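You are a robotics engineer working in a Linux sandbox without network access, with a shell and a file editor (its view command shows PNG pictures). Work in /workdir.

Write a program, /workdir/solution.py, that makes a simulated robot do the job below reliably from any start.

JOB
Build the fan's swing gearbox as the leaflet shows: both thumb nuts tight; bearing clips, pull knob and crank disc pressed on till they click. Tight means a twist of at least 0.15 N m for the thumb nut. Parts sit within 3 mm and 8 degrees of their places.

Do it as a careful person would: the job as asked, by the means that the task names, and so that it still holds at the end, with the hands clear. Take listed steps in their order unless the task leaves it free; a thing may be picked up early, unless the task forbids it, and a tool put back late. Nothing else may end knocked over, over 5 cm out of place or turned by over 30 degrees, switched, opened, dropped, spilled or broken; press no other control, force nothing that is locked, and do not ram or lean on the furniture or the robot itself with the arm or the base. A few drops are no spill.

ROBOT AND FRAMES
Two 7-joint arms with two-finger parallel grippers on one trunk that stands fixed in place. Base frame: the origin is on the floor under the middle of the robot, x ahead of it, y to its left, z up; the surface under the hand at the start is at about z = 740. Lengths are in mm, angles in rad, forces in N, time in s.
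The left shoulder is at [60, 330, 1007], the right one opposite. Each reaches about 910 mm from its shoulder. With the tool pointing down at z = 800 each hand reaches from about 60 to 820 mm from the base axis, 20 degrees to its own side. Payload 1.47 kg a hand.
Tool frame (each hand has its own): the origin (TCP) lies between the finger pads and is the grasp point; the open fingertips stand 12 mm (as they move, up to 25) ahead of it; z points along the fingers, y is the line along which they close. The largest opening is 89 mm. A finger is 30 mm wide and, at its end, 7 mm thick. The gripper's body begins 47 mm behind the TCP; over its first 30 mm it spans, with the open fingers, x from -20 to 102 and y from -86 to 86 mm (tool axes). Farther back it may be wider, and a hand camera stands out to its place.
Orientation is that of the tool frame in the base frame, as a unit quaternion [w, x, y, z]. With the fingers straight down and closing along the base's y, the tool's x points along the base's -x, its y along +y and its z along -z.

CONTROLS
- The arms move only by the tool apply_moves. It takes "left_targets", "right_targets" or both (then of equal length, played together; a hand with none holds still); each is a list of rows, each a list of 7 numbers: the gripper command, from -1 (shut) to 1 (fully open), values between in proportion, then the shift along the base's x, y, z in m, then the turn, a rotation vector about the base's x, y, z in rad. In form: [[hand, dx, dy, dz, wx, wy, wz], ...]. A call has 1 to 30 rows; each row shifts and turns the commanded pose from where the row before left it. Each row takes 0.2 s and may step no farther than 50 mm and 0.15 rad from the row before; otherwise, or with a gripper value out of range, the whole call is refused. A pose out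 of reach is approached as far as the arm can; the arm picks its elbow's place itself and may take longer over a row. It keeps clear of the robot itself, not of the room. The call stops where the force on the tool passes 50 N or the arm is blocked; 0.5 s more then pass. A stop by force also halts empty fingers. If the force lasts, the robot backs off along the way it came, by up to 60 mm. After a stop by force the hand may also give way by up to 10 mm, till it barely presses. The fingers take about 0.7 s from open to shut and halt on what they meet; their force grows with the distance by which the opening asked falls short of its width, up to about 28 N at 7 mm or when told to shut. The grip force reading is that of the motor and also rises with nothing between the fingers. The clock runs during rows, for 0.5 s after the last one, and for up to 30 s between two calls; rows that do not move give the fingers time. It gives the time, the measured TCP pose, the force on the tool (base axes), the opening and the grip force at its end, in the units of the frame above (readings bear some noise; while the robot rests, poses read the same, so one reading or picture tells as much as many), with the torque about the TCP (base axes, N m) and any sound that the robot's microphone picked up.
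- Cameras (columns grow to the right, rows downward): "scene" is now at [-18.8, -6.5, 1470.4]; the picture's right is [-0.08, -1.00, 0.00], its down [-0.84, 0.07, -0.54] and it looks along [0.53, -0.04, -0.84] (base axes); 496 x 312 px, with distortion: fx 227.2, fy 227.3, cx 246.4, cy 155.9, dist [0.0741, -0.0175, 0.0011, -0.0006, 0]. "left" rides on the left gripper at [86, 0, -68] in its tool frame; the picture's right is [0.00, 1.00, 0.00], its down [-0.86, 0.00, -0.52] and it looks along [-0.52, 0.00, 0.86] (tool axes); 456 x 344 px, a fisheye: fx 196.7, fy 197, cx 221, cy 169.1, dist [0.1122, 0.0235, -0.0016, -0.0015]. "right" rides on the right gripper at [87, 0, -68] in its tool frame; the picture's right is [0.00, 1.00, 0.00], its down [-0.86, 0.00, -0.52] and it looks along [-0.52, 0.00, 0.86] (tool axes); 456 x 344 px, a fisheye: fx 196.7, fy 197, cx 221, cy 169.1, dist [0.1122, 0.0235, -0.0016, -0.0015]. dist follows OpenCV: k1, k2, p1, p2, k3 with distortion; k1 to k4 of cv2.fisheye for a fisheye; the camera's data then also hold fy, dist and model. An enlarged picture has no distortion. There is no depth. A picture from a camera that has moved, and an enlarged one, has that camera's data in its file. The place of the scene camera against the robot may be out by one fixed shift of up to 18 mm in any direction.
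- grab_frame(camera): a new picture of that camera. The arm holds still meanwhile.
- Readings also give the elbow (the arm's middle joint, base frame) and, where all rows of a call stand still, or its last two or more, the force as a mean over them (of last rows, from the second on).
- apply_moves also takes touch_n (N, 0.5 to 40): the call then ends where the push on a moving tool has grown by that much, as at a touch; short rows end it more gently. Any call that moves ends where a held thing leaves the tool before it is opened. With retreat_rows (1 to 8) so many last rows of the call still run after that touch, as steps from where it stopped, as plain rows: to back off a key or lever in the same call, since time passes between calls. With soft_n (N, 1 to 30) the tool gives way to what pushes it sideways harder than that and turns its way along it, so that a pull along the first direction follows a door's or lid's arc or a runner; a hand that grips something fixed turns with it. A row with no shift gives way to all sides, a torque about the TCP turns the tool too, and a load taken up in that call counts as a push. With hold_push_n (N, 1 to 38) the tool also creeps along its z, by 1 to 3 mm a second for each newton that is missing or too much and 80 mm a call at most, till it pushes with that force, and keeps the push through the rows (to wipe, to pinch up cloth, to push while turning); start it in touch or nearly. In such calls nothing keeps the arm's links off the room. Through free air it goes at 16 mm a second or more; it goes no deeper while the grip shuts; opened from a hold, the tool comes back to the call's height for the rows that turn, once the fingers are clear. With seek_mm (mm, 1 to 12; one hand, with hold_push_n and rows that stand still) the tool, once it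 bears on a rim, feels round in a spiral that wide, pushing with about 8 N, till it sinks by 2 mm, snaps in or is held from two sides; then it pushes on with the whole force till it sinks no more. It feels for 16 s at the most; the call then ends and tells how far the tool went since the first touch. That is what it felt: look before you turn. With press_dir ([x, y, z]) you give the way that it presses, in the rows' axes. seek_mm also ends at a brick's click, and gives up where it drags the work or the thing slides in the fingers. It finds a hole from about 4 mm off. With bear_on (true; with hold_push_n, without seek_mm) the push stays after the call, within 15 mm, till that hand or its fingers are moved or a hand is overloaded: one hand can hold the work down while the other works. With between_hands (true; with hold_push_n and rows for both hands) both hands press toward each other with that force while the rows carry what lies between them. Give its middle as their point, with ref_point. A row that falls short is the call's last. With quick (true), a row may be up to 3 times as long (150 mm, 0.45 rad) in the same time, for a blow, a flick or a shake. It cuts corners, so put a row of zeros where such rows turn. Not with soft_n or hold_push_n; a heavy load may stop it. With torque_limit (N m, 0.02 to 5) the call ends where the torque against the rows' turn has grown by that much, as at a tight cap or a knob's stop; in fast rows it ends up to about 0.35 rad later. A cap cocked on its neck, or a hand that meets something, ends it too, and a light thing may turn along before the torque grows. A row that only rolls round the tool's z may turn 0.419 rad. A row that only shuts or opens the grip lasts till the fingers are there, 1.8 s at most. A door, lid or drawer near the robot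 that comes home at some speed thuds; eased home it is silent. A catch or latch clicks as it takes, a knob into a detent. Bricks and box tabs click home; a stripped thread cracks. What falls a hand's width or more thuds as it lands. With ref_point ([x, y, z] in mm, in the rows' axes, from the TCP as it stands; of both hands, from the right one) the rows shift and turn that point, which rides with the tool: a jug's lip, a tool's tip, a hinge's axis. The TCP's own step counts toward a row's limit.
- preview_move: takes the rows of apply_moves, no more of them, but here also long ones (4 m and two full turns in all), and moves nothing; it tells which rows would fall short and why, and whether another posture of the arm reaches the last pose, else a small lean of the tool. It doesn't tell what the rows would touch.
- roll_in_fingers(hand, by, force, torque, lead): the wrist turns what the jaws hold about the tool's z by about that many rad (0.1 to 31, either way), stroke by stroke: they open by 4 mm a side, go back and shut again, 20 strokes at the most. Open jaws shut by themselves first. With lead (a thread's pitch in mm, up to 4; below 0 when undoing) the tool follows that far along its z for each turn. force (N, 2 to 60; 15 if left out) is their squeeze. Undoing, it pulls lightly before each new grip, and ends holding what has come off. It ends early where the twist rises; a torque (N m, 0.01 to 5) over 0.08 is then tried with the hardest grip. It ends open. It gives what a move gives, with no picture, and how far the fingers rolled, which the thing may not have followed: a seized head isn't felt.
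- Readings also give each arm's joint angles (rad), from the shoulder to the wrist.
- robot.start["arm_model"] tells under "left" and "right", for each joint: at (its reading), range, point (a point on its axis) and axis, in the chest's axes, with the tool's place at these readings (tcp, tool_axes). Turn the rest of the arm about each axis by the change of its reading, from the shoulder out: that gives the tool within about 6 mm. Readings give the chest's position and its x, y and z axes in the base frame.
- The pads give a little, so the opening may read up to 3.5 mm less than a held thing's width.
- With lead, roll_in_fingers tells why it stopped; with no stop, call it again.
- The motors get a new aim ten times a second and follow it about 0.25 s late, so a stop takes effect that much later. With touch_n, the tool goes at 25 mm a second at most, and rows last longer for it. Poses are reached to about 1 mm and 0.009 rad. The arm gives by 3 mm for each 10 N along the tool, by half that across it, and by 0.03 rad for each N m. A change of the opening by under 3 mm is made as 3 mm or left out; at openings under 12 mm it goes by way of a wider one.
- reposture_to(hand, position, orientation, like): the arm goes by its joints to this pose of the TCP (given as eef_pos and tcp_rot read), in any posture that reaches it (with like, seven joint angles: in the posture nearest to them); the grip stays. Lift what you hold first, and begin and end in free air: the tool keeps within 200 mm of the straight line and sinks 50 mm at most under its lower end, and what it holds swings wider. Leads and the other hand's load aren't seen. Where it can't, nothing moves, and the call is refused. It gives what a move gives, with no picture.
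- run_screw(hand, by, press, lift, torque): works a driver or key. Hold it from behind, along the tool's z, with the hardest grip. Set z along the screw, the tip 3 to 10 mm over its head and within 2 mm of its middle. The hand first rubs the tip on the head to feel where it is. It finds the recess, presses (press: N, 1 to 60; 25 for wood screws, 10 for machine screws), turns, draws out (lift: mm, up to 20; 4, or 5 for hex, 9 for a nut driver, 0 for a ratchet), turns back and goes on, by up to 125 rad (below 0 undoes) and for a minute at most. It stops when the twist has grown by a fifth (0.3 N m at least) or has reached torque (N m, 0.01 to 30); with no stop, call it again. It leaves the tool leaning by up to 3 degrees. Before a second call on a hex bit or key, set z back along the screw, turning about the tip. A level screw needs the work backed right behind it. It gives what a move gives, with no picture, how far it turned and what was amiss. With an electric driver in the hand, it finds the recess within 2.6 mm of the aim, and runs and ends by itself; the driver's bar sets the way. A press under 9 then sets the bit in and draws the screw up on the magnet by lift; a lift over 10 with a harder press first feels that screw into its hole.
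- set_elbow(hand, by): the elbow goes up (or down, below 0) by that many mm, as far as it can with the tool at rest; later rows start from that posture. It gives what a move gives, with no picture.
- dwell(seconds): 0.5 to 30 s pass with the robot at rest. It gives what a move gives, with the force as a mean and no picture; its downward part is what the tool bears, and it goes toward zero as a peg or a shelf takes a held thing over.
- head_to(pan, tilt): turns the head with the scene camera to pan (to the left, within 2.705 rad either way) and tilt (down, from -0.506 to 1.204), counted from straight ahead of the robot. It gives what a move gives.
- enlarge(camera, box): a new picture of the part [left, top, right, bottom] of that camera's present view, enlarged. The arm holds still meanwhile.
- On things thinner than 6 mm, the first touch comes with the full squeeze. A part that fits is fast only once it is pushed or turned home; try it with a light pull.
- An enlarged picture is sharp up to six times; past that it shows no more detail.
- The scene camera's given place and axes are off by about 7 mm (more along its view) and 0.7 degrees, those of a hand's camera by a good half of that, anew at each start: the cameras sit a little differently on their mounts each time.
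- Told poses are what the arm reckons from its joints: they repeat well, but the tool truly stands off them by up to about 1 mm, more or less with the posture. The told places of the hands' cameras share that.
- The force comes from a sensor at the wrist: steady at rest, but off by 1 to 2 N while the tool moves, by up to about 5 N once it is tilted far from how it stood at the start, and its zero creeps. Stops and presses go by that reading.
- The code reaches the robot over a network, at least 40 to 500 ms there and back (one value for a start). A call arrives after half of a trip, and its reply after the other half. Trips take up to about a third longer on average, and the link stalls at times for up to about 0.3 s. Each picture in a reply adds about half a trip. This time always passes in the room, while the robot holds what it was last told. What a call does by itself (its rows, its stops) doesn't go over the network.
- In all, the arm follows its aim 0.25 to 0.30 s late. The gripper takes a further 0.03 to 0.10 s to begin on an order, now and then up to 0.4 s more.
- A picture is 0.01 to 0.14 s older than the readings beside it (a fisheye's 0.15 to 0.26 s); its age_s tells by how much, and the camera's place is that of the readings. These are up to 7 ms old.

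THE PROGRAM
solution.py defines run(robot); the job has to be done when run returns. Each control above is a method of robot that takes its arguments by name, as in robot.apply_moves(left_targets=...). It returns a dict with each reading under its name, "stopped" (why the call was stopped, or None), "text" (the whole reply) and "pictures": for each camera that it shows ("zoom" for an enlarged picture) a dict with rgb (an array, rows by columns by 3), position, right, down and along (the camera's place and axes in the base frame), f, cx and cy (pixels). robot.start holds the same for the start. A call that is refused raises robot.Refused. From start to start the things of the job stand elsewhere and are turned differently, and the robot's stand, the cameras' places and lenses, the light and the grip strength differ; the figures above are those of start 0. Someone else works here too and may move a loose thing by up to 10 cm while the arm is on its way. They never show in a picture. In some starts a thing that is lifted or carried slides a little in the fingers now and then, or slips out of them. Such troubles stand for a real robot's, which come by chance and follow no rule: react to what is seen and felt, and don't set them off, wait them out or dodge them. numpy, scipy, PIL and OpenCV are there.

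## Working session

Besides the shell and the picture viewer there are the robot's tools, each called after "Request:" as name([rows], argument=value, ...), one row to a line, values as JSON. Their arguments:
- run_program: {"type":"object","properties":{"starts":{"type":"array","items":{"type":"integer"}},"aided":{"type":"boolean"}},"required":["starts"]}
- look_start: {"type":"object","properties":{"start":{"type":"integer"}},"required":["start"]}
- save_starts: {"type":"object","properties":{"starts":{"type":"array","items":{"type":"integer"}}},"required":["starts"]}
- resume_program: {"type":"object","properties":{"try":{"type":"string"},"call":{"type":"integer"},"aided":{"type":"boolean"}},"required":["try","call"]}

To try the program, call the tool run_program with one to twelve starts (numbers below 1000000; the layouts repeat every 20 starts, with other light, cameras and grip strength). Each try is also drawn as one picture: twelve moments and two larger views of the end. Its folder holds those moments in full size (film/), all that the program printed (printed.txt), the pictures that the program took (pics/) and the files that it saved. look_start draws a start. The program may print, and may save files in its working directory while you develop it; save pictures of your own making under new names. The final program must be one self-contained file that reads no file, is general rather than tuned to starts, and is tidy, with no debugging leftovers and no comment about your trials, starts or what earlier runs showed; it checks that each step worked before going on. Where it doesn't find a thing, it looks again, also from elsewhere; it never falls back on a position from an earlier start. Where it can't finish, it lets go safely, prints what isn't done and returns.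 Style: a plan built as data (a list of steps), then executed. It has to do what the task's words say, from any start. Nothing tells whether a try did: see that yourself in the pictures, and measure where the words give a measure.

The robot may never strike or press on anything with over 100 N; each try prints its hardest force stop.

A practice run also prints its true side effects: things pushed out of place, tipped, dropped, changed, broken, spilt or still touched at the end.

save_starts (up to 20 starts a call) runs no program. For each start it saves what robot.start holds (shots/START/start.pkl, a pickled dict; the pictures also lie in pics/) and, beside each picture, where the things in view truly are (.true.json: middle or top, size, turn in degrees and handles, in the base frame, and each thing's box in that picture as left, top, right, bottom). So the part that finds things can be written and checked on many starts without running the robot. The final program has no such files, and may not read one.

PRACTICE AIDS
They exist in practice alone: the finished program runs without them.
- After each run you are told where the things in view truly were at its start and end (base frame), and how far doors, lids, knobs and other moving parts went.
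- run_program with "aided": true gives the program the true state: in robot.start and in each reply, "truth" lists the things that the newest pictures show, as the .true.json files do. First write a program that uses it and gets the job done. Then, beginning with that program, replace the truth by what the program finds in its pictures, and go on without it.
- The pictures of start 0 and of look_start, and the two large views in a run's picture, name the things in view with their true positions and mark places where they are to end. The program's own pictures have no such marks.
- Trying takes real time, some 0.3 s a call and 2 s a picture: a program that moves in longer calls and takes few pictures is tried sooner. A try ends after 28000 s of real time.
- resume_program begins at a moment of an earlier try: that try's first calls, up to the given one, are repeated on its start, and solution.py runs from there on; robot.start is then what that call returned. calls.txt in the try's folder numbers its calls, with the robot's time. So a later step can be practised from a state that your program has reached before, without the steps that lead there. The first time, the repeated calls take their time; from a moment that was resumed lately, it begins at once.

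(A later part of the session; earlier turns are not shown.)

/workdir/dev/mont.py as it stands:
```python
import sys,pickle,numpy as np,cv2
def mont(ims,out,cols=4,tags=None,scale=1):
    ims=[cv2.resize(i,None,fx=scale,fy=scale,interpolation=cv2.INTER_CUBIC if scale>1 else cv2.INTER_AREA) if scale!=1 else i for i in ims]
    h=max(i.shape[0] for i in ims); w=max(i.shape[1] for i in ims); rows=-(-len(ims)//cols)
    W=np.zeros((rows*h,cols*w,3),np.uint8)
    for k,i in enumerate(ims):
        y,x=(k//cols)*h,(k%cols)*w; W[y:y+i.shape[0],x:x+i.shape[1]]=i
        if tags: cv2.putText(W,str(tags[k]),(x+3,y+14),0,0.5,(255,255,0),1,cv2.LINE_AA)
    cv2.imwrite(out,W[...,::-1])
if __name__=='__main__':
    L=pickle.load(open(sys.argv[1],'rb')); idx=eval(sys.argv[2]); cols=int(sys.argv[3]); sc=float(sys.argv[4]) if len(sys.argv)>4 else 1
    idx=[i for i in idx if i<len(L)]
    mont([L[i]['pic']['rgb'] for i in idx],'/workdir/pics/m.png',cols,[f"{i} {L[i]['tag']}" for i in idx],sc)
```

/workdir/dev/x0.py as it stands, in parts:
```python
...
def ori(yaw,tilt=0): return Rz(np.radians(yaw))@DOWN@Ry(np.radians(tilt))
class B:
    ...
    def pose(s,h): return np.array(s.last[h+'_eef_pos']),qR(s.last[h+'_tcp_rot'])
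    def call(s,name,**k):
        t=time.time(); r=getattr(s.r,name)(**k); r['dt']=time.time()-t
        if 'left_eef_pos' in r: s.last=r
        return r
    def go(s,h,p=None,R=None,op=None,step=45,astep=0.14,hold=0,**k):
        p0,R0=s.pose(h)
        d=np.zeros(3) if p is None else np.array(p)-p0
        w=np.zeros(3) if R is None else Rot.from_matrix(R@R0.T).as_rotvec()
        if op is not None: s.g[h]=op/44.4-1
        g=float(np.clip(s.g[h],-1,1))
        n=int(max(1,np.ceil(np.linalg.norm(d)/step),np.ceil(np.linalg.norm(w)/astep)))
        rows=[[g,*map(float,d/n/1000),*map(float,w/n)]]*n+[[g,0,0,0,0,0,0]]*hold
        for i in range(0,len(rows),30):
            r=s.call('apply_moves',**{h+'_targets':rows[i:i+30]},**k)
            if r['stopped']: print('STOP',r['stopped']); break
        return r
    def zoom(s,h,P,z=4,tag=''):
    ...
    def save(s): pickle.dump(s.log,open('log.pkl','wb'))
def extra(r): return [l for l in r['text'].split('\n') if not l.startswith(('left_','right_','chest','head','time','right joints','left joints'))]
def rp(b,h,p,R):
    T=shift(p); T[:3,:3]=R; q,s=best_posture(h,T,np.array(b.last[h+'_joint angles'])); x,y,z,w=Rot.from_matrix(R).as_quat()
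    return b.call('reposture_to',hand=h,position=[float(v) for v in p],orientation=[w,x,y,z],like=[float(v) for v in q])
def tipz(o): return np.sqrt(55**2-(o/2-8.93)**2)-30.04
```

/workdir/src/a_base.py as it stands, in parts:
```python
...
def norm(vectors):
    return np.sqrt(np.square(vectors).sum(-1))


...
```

View /workdir/pics/m1.png

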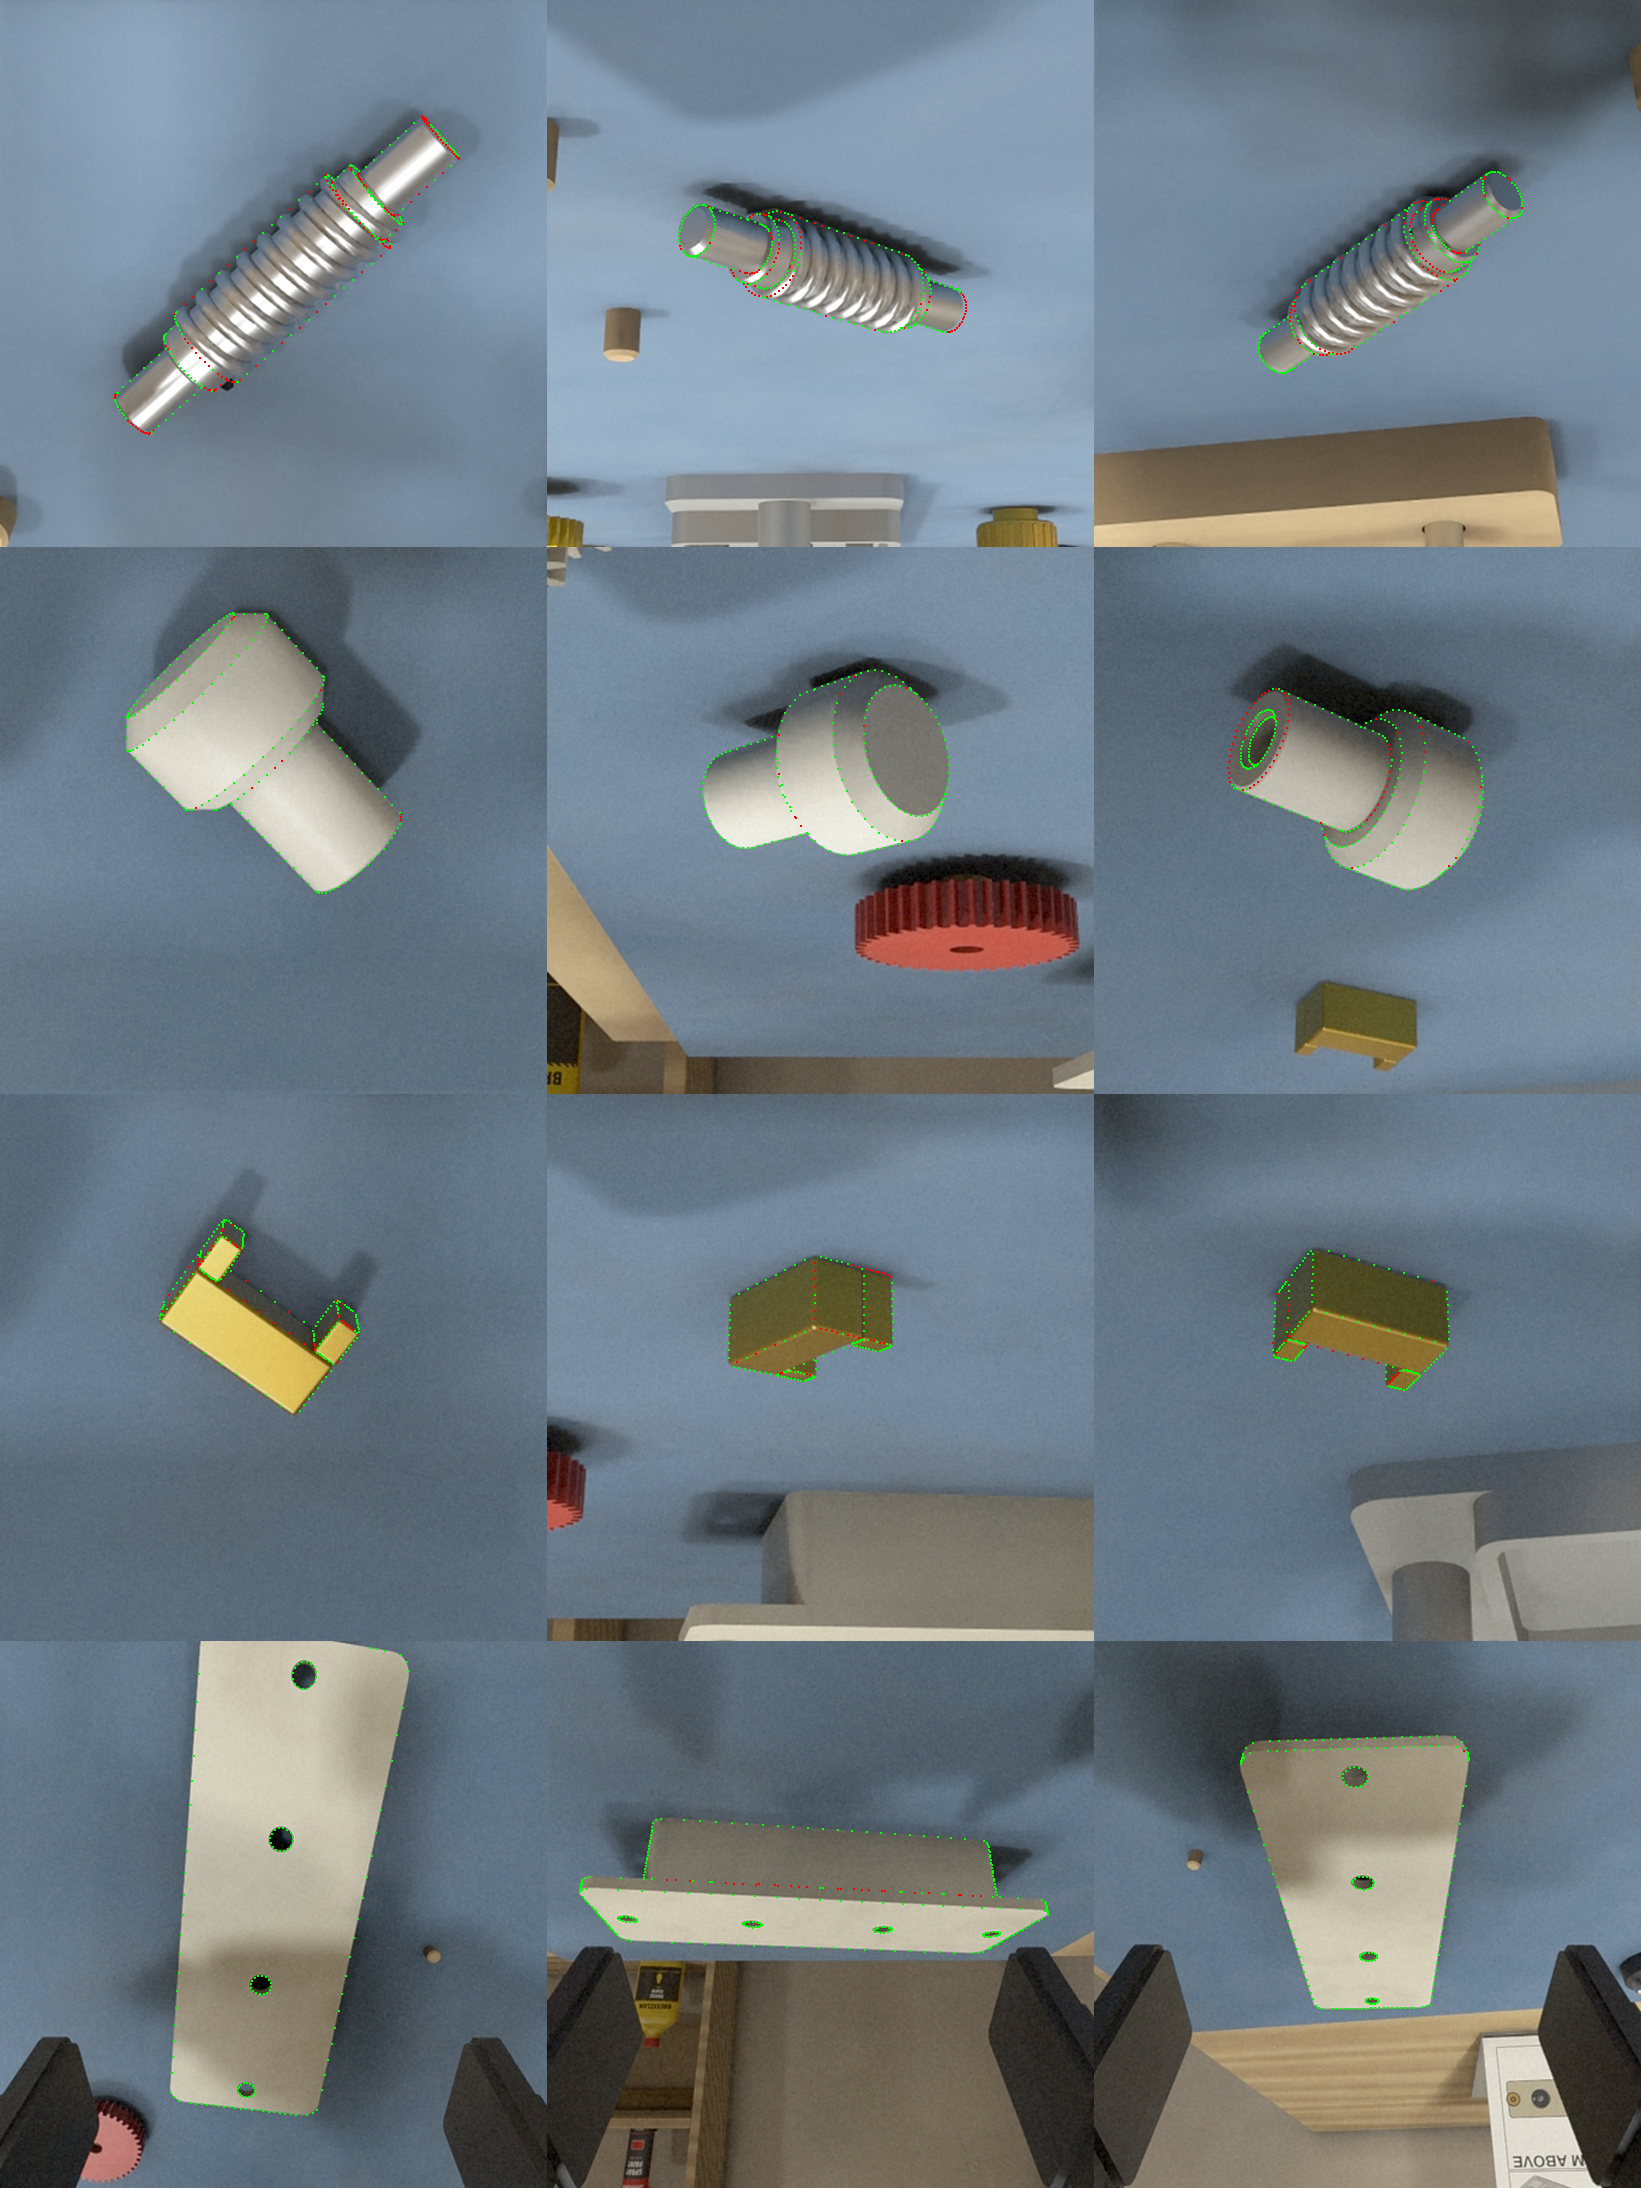

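```bash
cd /workdir
cat > dev/x1.py <<'EOF'
OUT=open('out.txt','w')
def say(*a): print(*a,file=OUT,flush=True)
np.set_printoptions(precision=2,suppress=True,linewidth=170)
def st(b,h,tag,r=None):
    r=r or b.last
    say(tag,'t',r['time_s'],'p',r[h+'_eef_pos'],'F',r[h+'_ft_force'],'T',r[h+'_ft_torque'],'o',r[h+'_opening'],'g',r[h+'_gripper_force'],'|',r['stopped'],'|',[l for l in extra(r) if l])
def tr(b,h,P,names,z=2.5,tag=''):
    r=b.zoom(h,P,z,tag)
    out=[t for t in r.get('truth') or [] if any(n in t['name'] for n in names)]
    for t in out: say('   truth',t['name'],t['centre'],t['yaw'],t['tilt'],t['foot_top_z'],{k:v for k,v in t.items() if k not in('name','centre','yaw','tilt','foot_top_z','size','box')})
    return out
def exact(b,h,p,R=None,**k):
    b.go(h,p,R,**k)
    for _ in range(2):
        if norm(b.pose(h)[0]-p)>.25: b.go(h,p,R)
CASE=np.array([487.,-50,748])
def cp(x,y,z): return CASE+np.array([y,-x,z])
EOF
cat > dev/mk.sh <<'EOF'
#!/bin/bash
# experiment builder: dev/mk.sh test.py
cd /workdir; cat src/a_base.py src/b_kin.py dev/x0.py dev/x1.py "$1" > solution.py
EOF
chmod +x dev/mk.sh
cat > dev/e1.py <<'EOF'
def run(robot):
    b=B(robot); h='left'
    try:
        rp(b,'right',[400,-260,830],ori(60,-10))
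        W=np.array([498.5,210.1,753]); R=ori(42.9)
        rp(b,h,W+Z*90,R); b.go(h,op=62); t=tr(b,h,W,['worm'],tag='pre')
        exact(b,h,W+Z*35,R); exact(b,h,W+Z*20.7,R,step=8); st(b,h,'down')
        b.go(h,op=0); st(b,h,'shut'); tr(b,h,W,['steel worm'],tag='shut')
        b.go(h,W+Z*100); st(b,h,'lift'); tr(b,h,W+Z*79,['steel worm'],tag='lift')
        S=cp(-46.43,0,13.6); R=ori(-90)
        rp(b,h,S+Z*80,R); tr(b,h,S+Z*40,['steel worm','case'],z=1.8,tag='over')
        exact(b,h,S+Z*32,R); st(b,h,'over');tr(b,h,S,['steel worm','case'],tag='over2'); tr(b,'right',S,[],z=5)
        b.go(h,S+Z*19,step=1.5,touch_n=2); st(b,h,'touch'); tr(b,h,S,['steel worm','case'],tag='touch'); tr(b,'right',S,[],z=5)
        b.go(h,op=54); st(b,h,'open'); b.go(h,S+Z*70); st(b,h,'up'); tr(b,h,S,['steel worm','case'],tag='after')
        for ay,ax,H in ((209,-25.44,54),(121,-1.68,34),(165,25.35,54)):
            A=np.array([562.,ay,748]); R=ori(-90); g=H-13+24.6
            rp(b,h,A+Z*110,R); b.go(h,op=22); exact(b,h,A+Z*g,R); b.go(h,op=0); st(b,h,'shut axle')
            b.go(h,A+Z*(g+14),step=5); st(b,h,'pull'); b.go(h,A+Z*(g+70)); tr(b,h,A+Z*(70+H/2),['axle'],tag='axle')
            S=cp(ax,0,9.67); rp(b,h,S+Z*(g+60),R); exact(b,h,S+Z*(g+3),R); st(b,h,'over'); tr(b,h,S+Z*10,['axle','case'],tag='axle over')
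            b.go(h,S+Z*(g-11),step=1.5,touch_n=4); st(b,h,'touch %.1f'%(b.pose(h)[0][2]-g-748))
            b.go(h,hold=4,hold_push_n=12); st(b,h,'push %.1f'%(b.pose(h)[0][2]-g-748)); tr(b,h,S+Z*10,['axle','case'],tag='axle in')
            b.go(h,op=18); st(b,h,'open'); b.go(h,S+Z*100);  tr(b,h,S+Z*20,['axle','case'],tag='axle after')
    finally: b.save()
EOF
dev/mk.sh dev/e1.py
```

```text
(no output)
```

Request:
run_program(starts=[0], aided=true)

```text
start 0: the program ran to its end; ended at 103 s after 87 calls; force stops 0; side effects: none; picture: runs/011_start0/film.png
truly, at the start (base frame, mm): steel worm middle [498.0, 210.0, 753.0], turned -137.0 degrees; long steel axle middle [562.0, 209.0, 775.0], turned -90.0 degrees; long steel axle middle [562.0, 165.0, 775.0], turned -90.0 degrees; white worm wheel middle [298.0, -33.0, 756.0], turned 173.0 degrees; yellow double gear middle [418.0, 13.0, 760.0], turned 26.0 degrees; gear spacer middle [418.0, 80.0, 756.0], turned -167.0 degrees; large red gear middle [352.0, -195.0, 757.0], turned -90.0 degrees; clutch sleeve middle [271.0, 23.0, 749.0], turned -90.0 degrees; gear cover middle [464.0, -275.0, 761.0], turned -8.0 degrees; bearing clip middle [412.0, -119.0, 752.0], turned -126.0 degrees; bearing clip middle [513.0, 323.0, 752.0], turned -143.0 degrees; thumb nut middle [640.0, -142.0, 746.0], turned -89.0 degrees; thumb nut middle [552.0, -36.0, 754.0], turned 124.0 degrees; pull knob middle [324.0, -102.0, 758.0], turned -137.0 degrees; crank disc middle [571.0, -134.0, 757.0], turned -93.0 degrees; gear case middle [487.0, -50.0, 774.0], turned -90.0 degrees
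truly, at the end (base frame, mm): steel worm middle [487.0, -3.0, 762.0], turned 90.0 degrees; long steel axle middle [487.0, -24.0, 777.0], turned -91.0 degrees; short brass axle middle [487.0, -48.0, 767.0], turned -90.0 degrees; long steel axle middle [487.0, -75.0, 777.0], turned -90.0 degrees; white worm wheel middle [298.0, -33.0, 756.0], turned 173.0 degrees; yellow double gear middle [418.0, 13.0, 760.0], turned 26.0 degrees; gear spacer middle [418.0, 80.0, 756.0], turned -167.0 degrees; large red gear middle [352.0, -195.0, 757.0], turned -90.0 degrees; clutch sleeve middle [271.0, 24.0, 749.0], turned -93.0 degrees; gear cover middle [452.0, -305.0, 761.0], turned -23.0 degrees; bearing clip middle [412.0, -119.0, 752.0], turned -126.0 degrees; bearing clip middle [513.0, 323.0, 752.0], turned -143.0 degrees; thumb nut middle [640.0, -142.0, 746.0], turned -89.0 degrees; thumb nut middle [552.0, -36.0, 754.0], turned 124.0 degrees; pull knob middle [322.0, -100.0, 758.0], turned 133.0 degrees; crank disc middle [571.0, -134.0, 757.0], turned -93.0 degrees
STOP stopped in row 8 (left hand): the force on the tool changed by as much as was asked; the commanded pose now lies on the row's line, as far along as the tool got
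STOP stopped in row 10 (left hand): the force on the tool changed by as much as was asked; the commanded pose now lies on the row's line, as far along as the tool got
STOP stopped in row 9 (left hand): the force on the tool changed by as much as was asked; the commanded pose now lies on the row's line, as far along as the tool got
STOP stopped in row 10 (left hand): the force on the tool changed by as much as was asked; the commanded pose now lies on the row's line, as far along as the tool got
```

```bash
cd /workdir && d=$(ls -d runs/* | tail -1); cat $d/out.txt; python3 dev/mont.py $d/log.pkl "range(21)" 5 .8
```

```text
   truth steel worm [498.0, 210.0, 753.0] -137.0 0 [748.0, 758.0] {}
   truth white worm wheel [298.0, -33.0, 756.0] 173.0 0 [748.0, 765.0] {}
down t 16.4 p [499.1, 210.5, 773.6] F [0.2, 0.0, 0.0] T [-0.01, 0.02, 0.0] o 61.9 g 0.0 | None | []
shut t 18.2 p [498.9, 210.2, 773.7] F [0.2, -0.1, 0.1] T [0.0, 0.02, 0.0] o 46.8 g 27.7 | None | []
   truth steel worm [498.0, 210.0, 753.0] -137.0 0 [748.0, 758.0] {}
lift t 19.7 p [497.9, 210.6, 852.2] F [0.1, -0.3, -0.3] T [0.03, 0.01, 0.01] o 46.8 g 27.6 | None | []
   truth steel worm [497.0, 210.0, 832.0] -137.0 0 [826.0, 837.0] {}
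   truth steel worm [487.0, -3.0, 821.0] 90.0 1 [815.0, 826.0] {}
   truth gear case [487.0, -50.0, 774.0] -90.0 0 [748.0, 801.0] {}
over t 28.9 p [486.8, -4.1, 793.6] F [0.0, 0.0, -0.2] T [0.0, 0.0, 0.0] o 46.8 g 27.9 | None | []
   truth steel worm [487.0, -3.0, 773.0] 90.0 1 [768.0, 778.0] {}
   truth gear case [487.0, -50.0, 774.0] -90.0 0 [748.0, 801.0] {}
touch t 31.5 p [487.2, -3.9, 785.9] F [0.2, -0.2, 0.4] T [0.0, -0.03, -0.01] o 46.8 g 27.8 | stopped in row 8 (left hand): the force on the tool changed by as much as was asked; the commanded pose now lies on the row's line, as far along as the tool got | ["stopped in row 8 (left hand): the force on the tool changed by as much as was asked; the commanded pose now lies on the row's line, as far along as the tool got"]
   truth steel worm [487.0, -3.0, 765.0] 90.0 1 [760.0, 770.0] {}
   truth gear case [487.0, -50.0, 774.0] -90.0 0 [748.0, 801.0] {}
open t 33.1 p [487.2, -3.8, 785.8] F [0.1, 0.0, -0.1] T [-0.01, 0.01, 0.0] o 54.0 g 0.1 | None | []
up t 34.2 p [486.6, -3.5, 831.6] F [0.0, -0.1, -0.2] T [0.03, -0.02, 0.0] o 54.0 g 0.0 | None | []
   truth steel worm [487.0, -3.0, 762.0] 90.0 0 [757.0, 767.0] {}
   truth gear case [487.0, -50.0, 774.0] -90.0 0 [748.0, 801.0] {}
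shut axle t 43.1 p [561.8, 209.6, 813.1] F [0.1, 0.0, 0.2] T [-0.02, 0.01, 0.01] o 6.1 g 27.1 | None | []
pull t 44.4 p [562.1, 209.0, 827.6] F [0.1, 0.0, -0.1] T [-0.01, 0.0, 0.0] o 6.1 g 27.3 | None | []
   truth long steel axle [562.0, 208.0, 846.0] -90.0 1 [819.0, 873.0] {}
   truth long steel axle [562.0, 165.0, 775.0] -90.0 0 [748.0, 802.0] {}
over t 50.3 p [486.7, -24.8, 826.1] F [0.0, 0.1, 0.0] T [-0.03, 0.0, 0.0] o 6.1 g 26.7 | None | []
   truth long steel axle [486.0, -25.0, 788.0] -90.0 0 [761.0, 815.0] {}
   truth long steel axle [562.0, 165.0, 775.0] -90.0 0 [748.0, 802.0] {}
   truth gear case [487.0, -50.0, 774.0] -90.0 0 [748.0, 801.0] {}
touch 1.5 t 53.5 p [487.0, -24.3, 815.1] F [1.0, 0.2, 0.8] T [-0.01, -0.04, 0.01] o 6.1 g 27.3 | stopped in row 10 (left hand): the force on the tool changed by as much as was asked; the commanded pose now lies on the row's line, as far along as the tool got | ["stopped in row 10 (left hand): the force on the tool changed by as much as was asked; the commanded pose now lies on the row's line, as far along as the tool got"]
push 1.1 t 55.2 p [488.0, -26.0, 814.7] F [-1.4, 2.2, 12.2] T [0.09, 0.09, 0.0] o 6.1 g 27.2 | None | []
   truth long steel axle [487.0, -26.0, 777.0] -91.0 3 [750.0, 804.0] {}
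   truth long steel axle [562.0, 165.0, 775.0] -90.0 0 [748.0, 802.0] {}
   truth gear case [487.0, -50.0, 774.0] -90.0 0 [748.0, 801.0] {}
open t 57.0 p [487.8, -26.0, 814.6] F [-0.1, 0.1, 0.1] T [-0.03, -0.02, 0.01] o 18.1 g 0.1 | None | []
   truth long steel axle [487.0, -24.0, 777.0] -91.0 0 [750.0, 804.0] {}
   truth long steel axle [562.0, 165.0, 775.0] -90.0 0 [748.0, 802.0] {}
   truth gear case [487.0, -50.0, 774.0] -90.0 0 [748.0, 801.0] {}
shut axle t 65.0 p [562.1, 120.5, 793.5] F [0.2, 0.2, 0.0] T [-0.04, 0.02, 0.0] o 6.1 g 27.0 | None | []
pull t 66.3 p [561.9, 121.0, 807.1] F [0.0, 0.2, -0.4] T [-0.03, -0.01, -0.01] o 6.1 g 27.0 | None | []
   truth long steel axle [487.0, -24.0, 777.0] -91.0 0 [750.0, 804.0] {}
   truth short brass axle [562.0, 122.0, 835.0] -90.0 0 [818.0, 852.0] {}
   truth long steel axle [562.0, 165.0, 775.0] -90.0 0 [748.0, 802.0] {}
over t 72.0 p [487.7, -48.6, 805.5] F [0.3, -0.1, 0.0] T [0.0, 0.03, 0.01] o 6.1 g 26.8 | None | []
   truth long steel axle [487.0, -24.0, 777.0] -91.0 0 [750.0, 804.0] {}
   truth short brass axle [487.0, -48.0, 777.0] -90.0 0 [760.0, 794.0] {}
   truth long steel axle [562.0, 165.0, 775.0] -90.0 0 [748.0, 802.0] {}
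touch 1.6 t 75.1 p [487.1, -48.7, 795.2] F [1.3, -0.5, 0.6] T [-0.01, 0.0, 0.01] o 6.1 g 27.1 | stopped in row 9 (left hand): the force on the tool changed by as much as was asked; the commanded pose now lies on the row's line, as far along as the tool got | ["stopped in row 9 (left hand): the force on the tool changed by as much as was asked; the commanded pose now lies on the row's line, as far along as the tool got"]
push 1.5 t 76.8 p [487.4, -49.1, 795.1] F [-1.9, 2.5, 12.4] T [0.1, 0.07, 0.0] o 6.1 g 26.9 | None | []
   truth long steel axle [487.0, -24.0, 777.0] -91.0 0 [750.0, 804.0] {}
   truth short brass axle [487.0, -49.0, 767.0] -90.0 0 [750.0, 784.0] {}
   truth long steel axle [562.0, 165.0, 775.0] -90.0 0 [748.0, 802.0] {}
open t 78.6 p [487.1, -48.8, 795.0] F [0.1, -0.2, 0.2] T [0.02, 0.01, 0.01] o 18.1 g 0.0 | None | []
   truth long steel axle [487.0, -24.0, 777.0] -91.0 0 [750.0, 804.0] {}
   truth short brass axle [487.0, -48.0, 767.0] -90.0 0 [750.0, 784.0] {}
   truth long steel axle [562.0, 165.0, 775.0] -90.0 0 [748.0, 802.0] {}
shut axle t 88.2 p [562.0, 165.0, 812.9] F [0.3, -0.1, 0.0] T [0.01, 0.03, 0.0] o 6.1 g 27.1 | None | []
pull t 89.5 p [561.8, 164.6, 828.3] F [0.1, -0.1, -0.1] T [0.0, 0.01, 0.0] o 6.1 g 26.8 | None | []
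   truth long steel axle [487.0, -24.0, 777.0] -91.0 0 [750.0, 804.0] {}
   truth short brass axle [487.0, -48.0, 767.0] -90.0 0 [750.0, 784.0] {}
   truth long steel axle [562.0, 166.0, 846.0] -90.0 0 [819.0, 873.0] {}
over t 95.4 p [488.0, -75.6, 826.1] F [0.1, 0.0, -0.2] T [0.0, 0.02, 0.0] o 6.1 g 26.5 | None | []
   truth long steel axle [487.0, -24.0, 777.0] -91.0 0 [750.0, 804.0] {}
   truth short brass axle [487.0, -48.0, 767.0] -90.0 0 [750.0, 784.0] {}
   truth long steel axle [488.0, -75.0, 788.0] -90.0 0 [761.0, 815.0] {}
touch 1.3 t 98.8 p [487.2, -75.7, 814.9] F [0.7, 0.0, 0.5] T [-0.04, -0.02, 0.0] o 6.1 g 27.2 | stopped in row 10 (left hand): the force on the tool changed by as much as was asked; the commanded pose now lies on the row's line, as far along as the tool got | ["stopped in row 10 (left hand): the force on the tool changed by as much as was asked; the commanded pose now lies on the row's line, as far along as the tool got"]
push 1.1 t 100.5 p [487.7, -77.5, 814.7] F [-1.9, 2.4, 12.5] T [0.09, 0.14, -0.01] o 6.1 g 26.9 | None | []
   truth long steel axle [487.0, -24.0, 777.0] -91.0 0 [750.0, 804.0] {}
   truth short brass axle [487.0, -48.0, 767.0] -90.0 0 [750.0, 784.0] {}
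   truth long steel axle [487.0, -76.0, 777.0] -90.0 2 [750.0, 804.0] {}
open t 102.2 p [487.6, -77.5, 814.6] F [0.2, 0.1, 0.1] T [-0.03, 0.03, -0.01] o 18.1 g 0.1 | None | []
   truth long steel axle [487.0, -24.0, 777.0] -91.0 0 [750.0, 804.0] {}
   truth short brass axle [487.0, -48.0, 767.0] -90.0 0 [750.0, 784.0] {}
   truth long steel axle [487.0, -75.0, 777.0] -90.0 0 [750.0, 804.0] {}
```

View /workdir/pics/m.png

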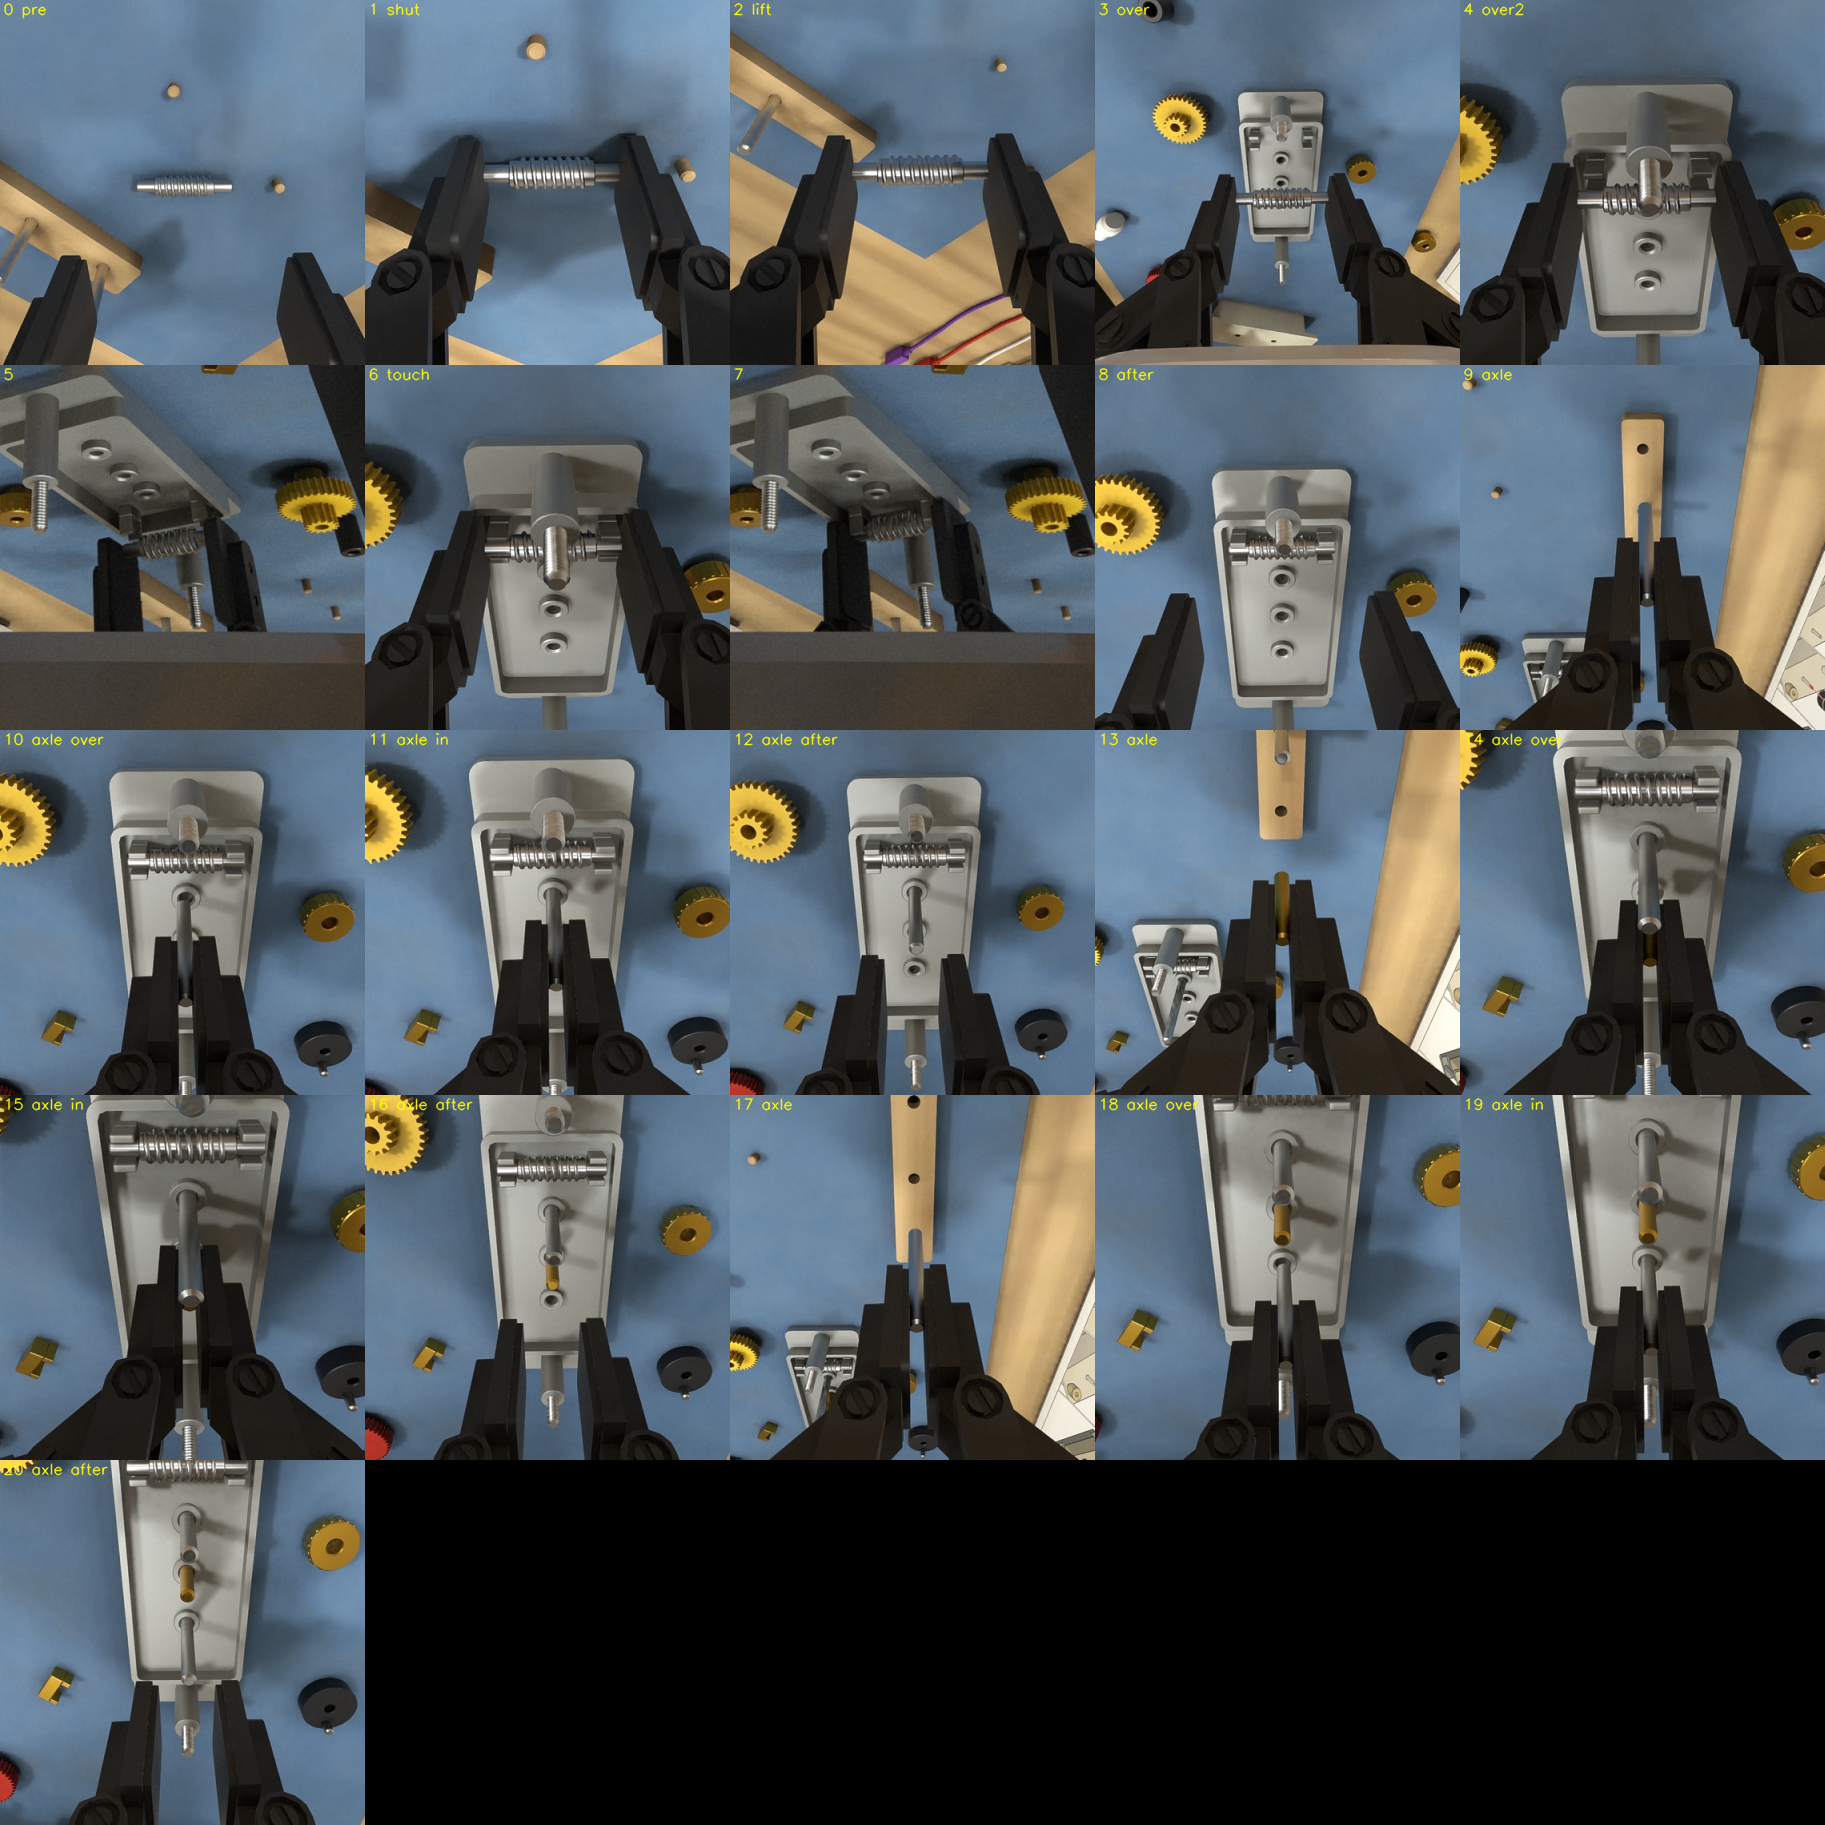

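```bash
cd /workdir && sed -i "s/'|',r\['stopped'\],'|',\[l for l in extra(r) if l\])/'|',[l[:230] for l in extra(r) if l])/" dev/x1.py && sed -i "s/if r\['stopped'\]: print('STOP',r\['stopped'\]); break/if r['stopped']: break/" dev/x0.py && cat >> dev/x1.py <<'EOF'
def pick(b,h,name,P,R,w,tip,dx=0):
    """tip: fingertip height over the part's foot; returns TCP offset from foot"""
    P=np.array(P,float); g=tip+tipz(w)
    rp(b,h,P+Z*100,R); b.go(h,op=min(w+14,88)); b.call('dwell',seconds=2)
    t=min(tr(b,h,P,[name],tag='pre '+name),key=lambda t:norm(t['centre']-P),default=None)
    if t and norm(np.array(t['centre'][:2])-P[:2])>1.2: P[:2]=t['centre'][:2]; b.go(h,P+Z*100,R)
    off=Z*g-R[:,0]*dx
    exact(b,h,P+off+Z*8,R); exact(b,h,P+off,R); b.go(h,op=0); st(b,h,'shut '+name); off=b.pose(h)[0]-P; off-=R[:,1]*(off@R[:,1])
    b.go(h,P+off+Z*10,step=5); b.go(h,P+Z*130); tr(b,h,P+Z*(130-g),[name],tag='held'); return R.T@off
def put(b,h,name,off,x,ztop,zseat,R,w,release=True):
    o=R@off; S=cp(x,0,0)+o
    rp(b,h,S+Z*90,R); exact(b,h,S+Z*(ztop+3),R); st(b,h,'over'); tr(b,h,cp(x,0,ztop),[name,'case'],tag='over')
    b.go(h,S+Z*(zseat-3),step=2,touch_n=3); z=b.pose(h)[0][2]-S[2]; st(b,h,'touch z=%.1f (seat %.1f)'%(z,zseat)); tr(b,h,cp(x,0,z),[name,'case'],tag='touch')
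    if z>ztop-1.5:
        b.go(h,hold=2,hold_push_n=5,seek_mm=3); z=b.pose(h)[0][2]-S[2]; st(b,h,'seek z=%.1f'%z); tr(b,h,cp(x,0,z),[name,'case'],tag='seek')
    if release: letgo(b,h,name,x,w)
def letgo(b,h,name,x,w):
    b.go(h,op=w+5); st(b,h,'open'); b.go(h,b.pose(h)[0]+Z*60); tr(b,h,cp(x,0,30),[name,'case'],tag='after')
EOF
cat > dev/e2.py <<'EOF'
def run(robot):
    b=B(robot); h='left'; R=ori(-90)
    try:
        rp(b,'right',[250,-500,1000],ori(0))
        o=pick(b,h,'white',[298,-32.8,748],R,14.4,9.5,dx=6); put(b,h,'white',o,-25.44,56,9.67,R,14.4)
        o=pick(b,h,'yellow',[418.1,13.1,748],R,14.4,17); put(b,h,'yellow',o,-1.68,36,9.67,R,14.4)
        o=pick(b,h,'spacer',[418.4,79.8,748],R,13,7,dx=6); put(b,h,'spacer',o,25.35,56,9.67,R,13)
        rp(b,'left',[250,500,1000],ori(0)); h='right'; R=ori(90)
        o=pick(b,h,'red',[352,-195,753],R,39,0); put(b,h,'red',o,25.35,56,26.5,R,39)
        tr(b,h,[452,-305,761],['cover'],z=1)
    finally: b.save()
EOF
dev/mk.sh dev/e2.py; tail -3 runs/011_start0/calls.txt
```

```text
85 102.2 s apply_moves
86 103.1 s apply_moves
87 103.3 s enlarge
```

Request:
resume_program(try="011_start0", call=86, aided=true)

```text
start 0: the program crashed; ended at 103 s after 1 calls; force stops 0; side effects: none; picture: runs/012_start0/film.png
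truly, at the start (base frame, mm): steel worm middle [498.0, 210.0, 753.0], turned -137.0 degrees; long steel axle middle [562.0, 209.0, 775.0], turned -90.0 degrees; long steel axle middle [562.0, 165.0, 775.0], turned -90.0 degrees; white worm wheel middle [298.0, -33.0, 756.0], turned 173.0 degrees; yellow double gear middle [418.0, 13.0, 760.0], turned 26.0 degrees; gear spacer middle [418.0, 80.0, 756.0], turned -167.0 degrees; large red gear middle [352.0, -195.0, 757.0], turned -90.0 degrees; clutch sleeve middle [271.0, 23.0, 749.0], turned -90.0 degrees; gear cover middle [464.0, -275.0, 761.0], turned -8.0 degrees; bearing clip middle [412.0, -119.0, 752.0], turned -126.0 degrees; bearing clip middle [513.0, 323.0, 752.0], turned -143.0 degrees; thumb nut middle [640.0, -142.0, 746.0], turned -89.0 degrees; thumb nut middle [552.0, -36.0, 754.0], turned 124.0 degrees; pull knob middle [324.0, -102.0, 758.0], turned -137.0 degrees; crank disc middle [571.0, -134.0, 757.0], turned -93.0 degrees; gear case middle [487.0, -50.0, 774.0], turned -90.0 degrees
truly, at the end (base frame, mm): steel worm middle [487.0, -3.0, 762.0], turned 90.0 degrees; long steel axle middle [487.0, -24.0, 777.0], turned -91.0 degrees; short brass axle middle [487.0, -48.0, 767.0], turned -90.0 degrees; long steel axle middle [487.0, -75.0, 777.0], turned -90.0 degrees; white worm wheel middle [298.0, -33.0, 756.0], turned 173.0 degrees; yellow double gear middle [418.0, 13.0, 760.0], turned 26.0 degrees; gear spacer middle [418.0, 80.0, 756.0], turned -167.0 degrees; large red gear middle [352.0, -195.0, 757.0], turned -90.0 degrees; clutch sleeve middle [271.0, 24.0, 749.0], turned -93.0 degrees; gear cover middle [452.0, -305.0, 761.0], turned -23.0 degrees; bearing clip middle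 [412.0, -119.0, 752.0], turned -126.0 degrees; bearing clip middle [513.0, 323.0, 752.0], turned -143.0 degrees; thumb nut middle [640.0, -142.0, 746.0], turned -89.0 degrees; thumb nut middle [552.0, -36.0, 754.0], turned 124.0 degrees; pull knob middle [322.0, -100.0, 758.0], turned 133.0 degrees; crank disc middle [571.0, -134.0, 757.0], turned -93.0 degrees
Traceback (most recent call last):
  File "solution.py", line 252, in run
    rp(b,'right',[250,-500,1000],ori(0))
    ~~^^^^^^^^^^^^^^^^^^^^^^^^^^^^^^^^^^
  File "solution.py", line 212, in rp
    return b.call('reposture_to',hand=h,position=[float(v) for v in p],orientation=[w,x,y,z],like=[float(v) for v in q])
           ~~~~~~^^^^^^^^^^^^^^^^^^^^^^^^^^^^^^^^^^^^^^^^^^^^^^^^^^^^^^^^^^^^^^^^^^^^^^^^^^^^^^^^^^^^^^^^^^^^^^^^^^^^^^^
  File "solution.py", line 182, in call
    t=time.time(); r=getattr(s.r,name)(**k); r['dt']=time.time()-t
                     ~~~~~~~~~~~~~~~~~^^^^^
Refused: it found no way there; nothing moved
```

```bash
cd /workdir && d=$(ls -d runs/* | tail -1); grep -v "gear case \[487.0, -50.0, 774.0\] -90" $d/out.txt | cut -c1-220; python3 dev/mont.py $d/log.pkl "range(25)" 5 .7
```

```text
Traceback (most recent call last):
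  File "/workdir/dev/mont.py", line 13, in <module>
    mont([L[i]['pic']['rgb'] for i in idx],'/workdir/pics/m.png',cols,[f"{i} {L[i]['tag']}" for i in idx],sc)
    ~~~~^^^^^^^^^^^^^^^^^^^^^^^^^^^^^^^^^^^^^^^^^^^^^^^^^^^^^^^^^^^^^^^^^^^^^^^^^^^^^^^^^^^^^^^^^^^^^^^^^^^^^
  File "/workdir/dev/mont.py", line 4, in mont
    h=max(i.shape[0] for i in ims); w=max(i.shape[1] for i in ims); rows=-(-len(ims)//cols)
ValueError: max() iterable argument is empty
```

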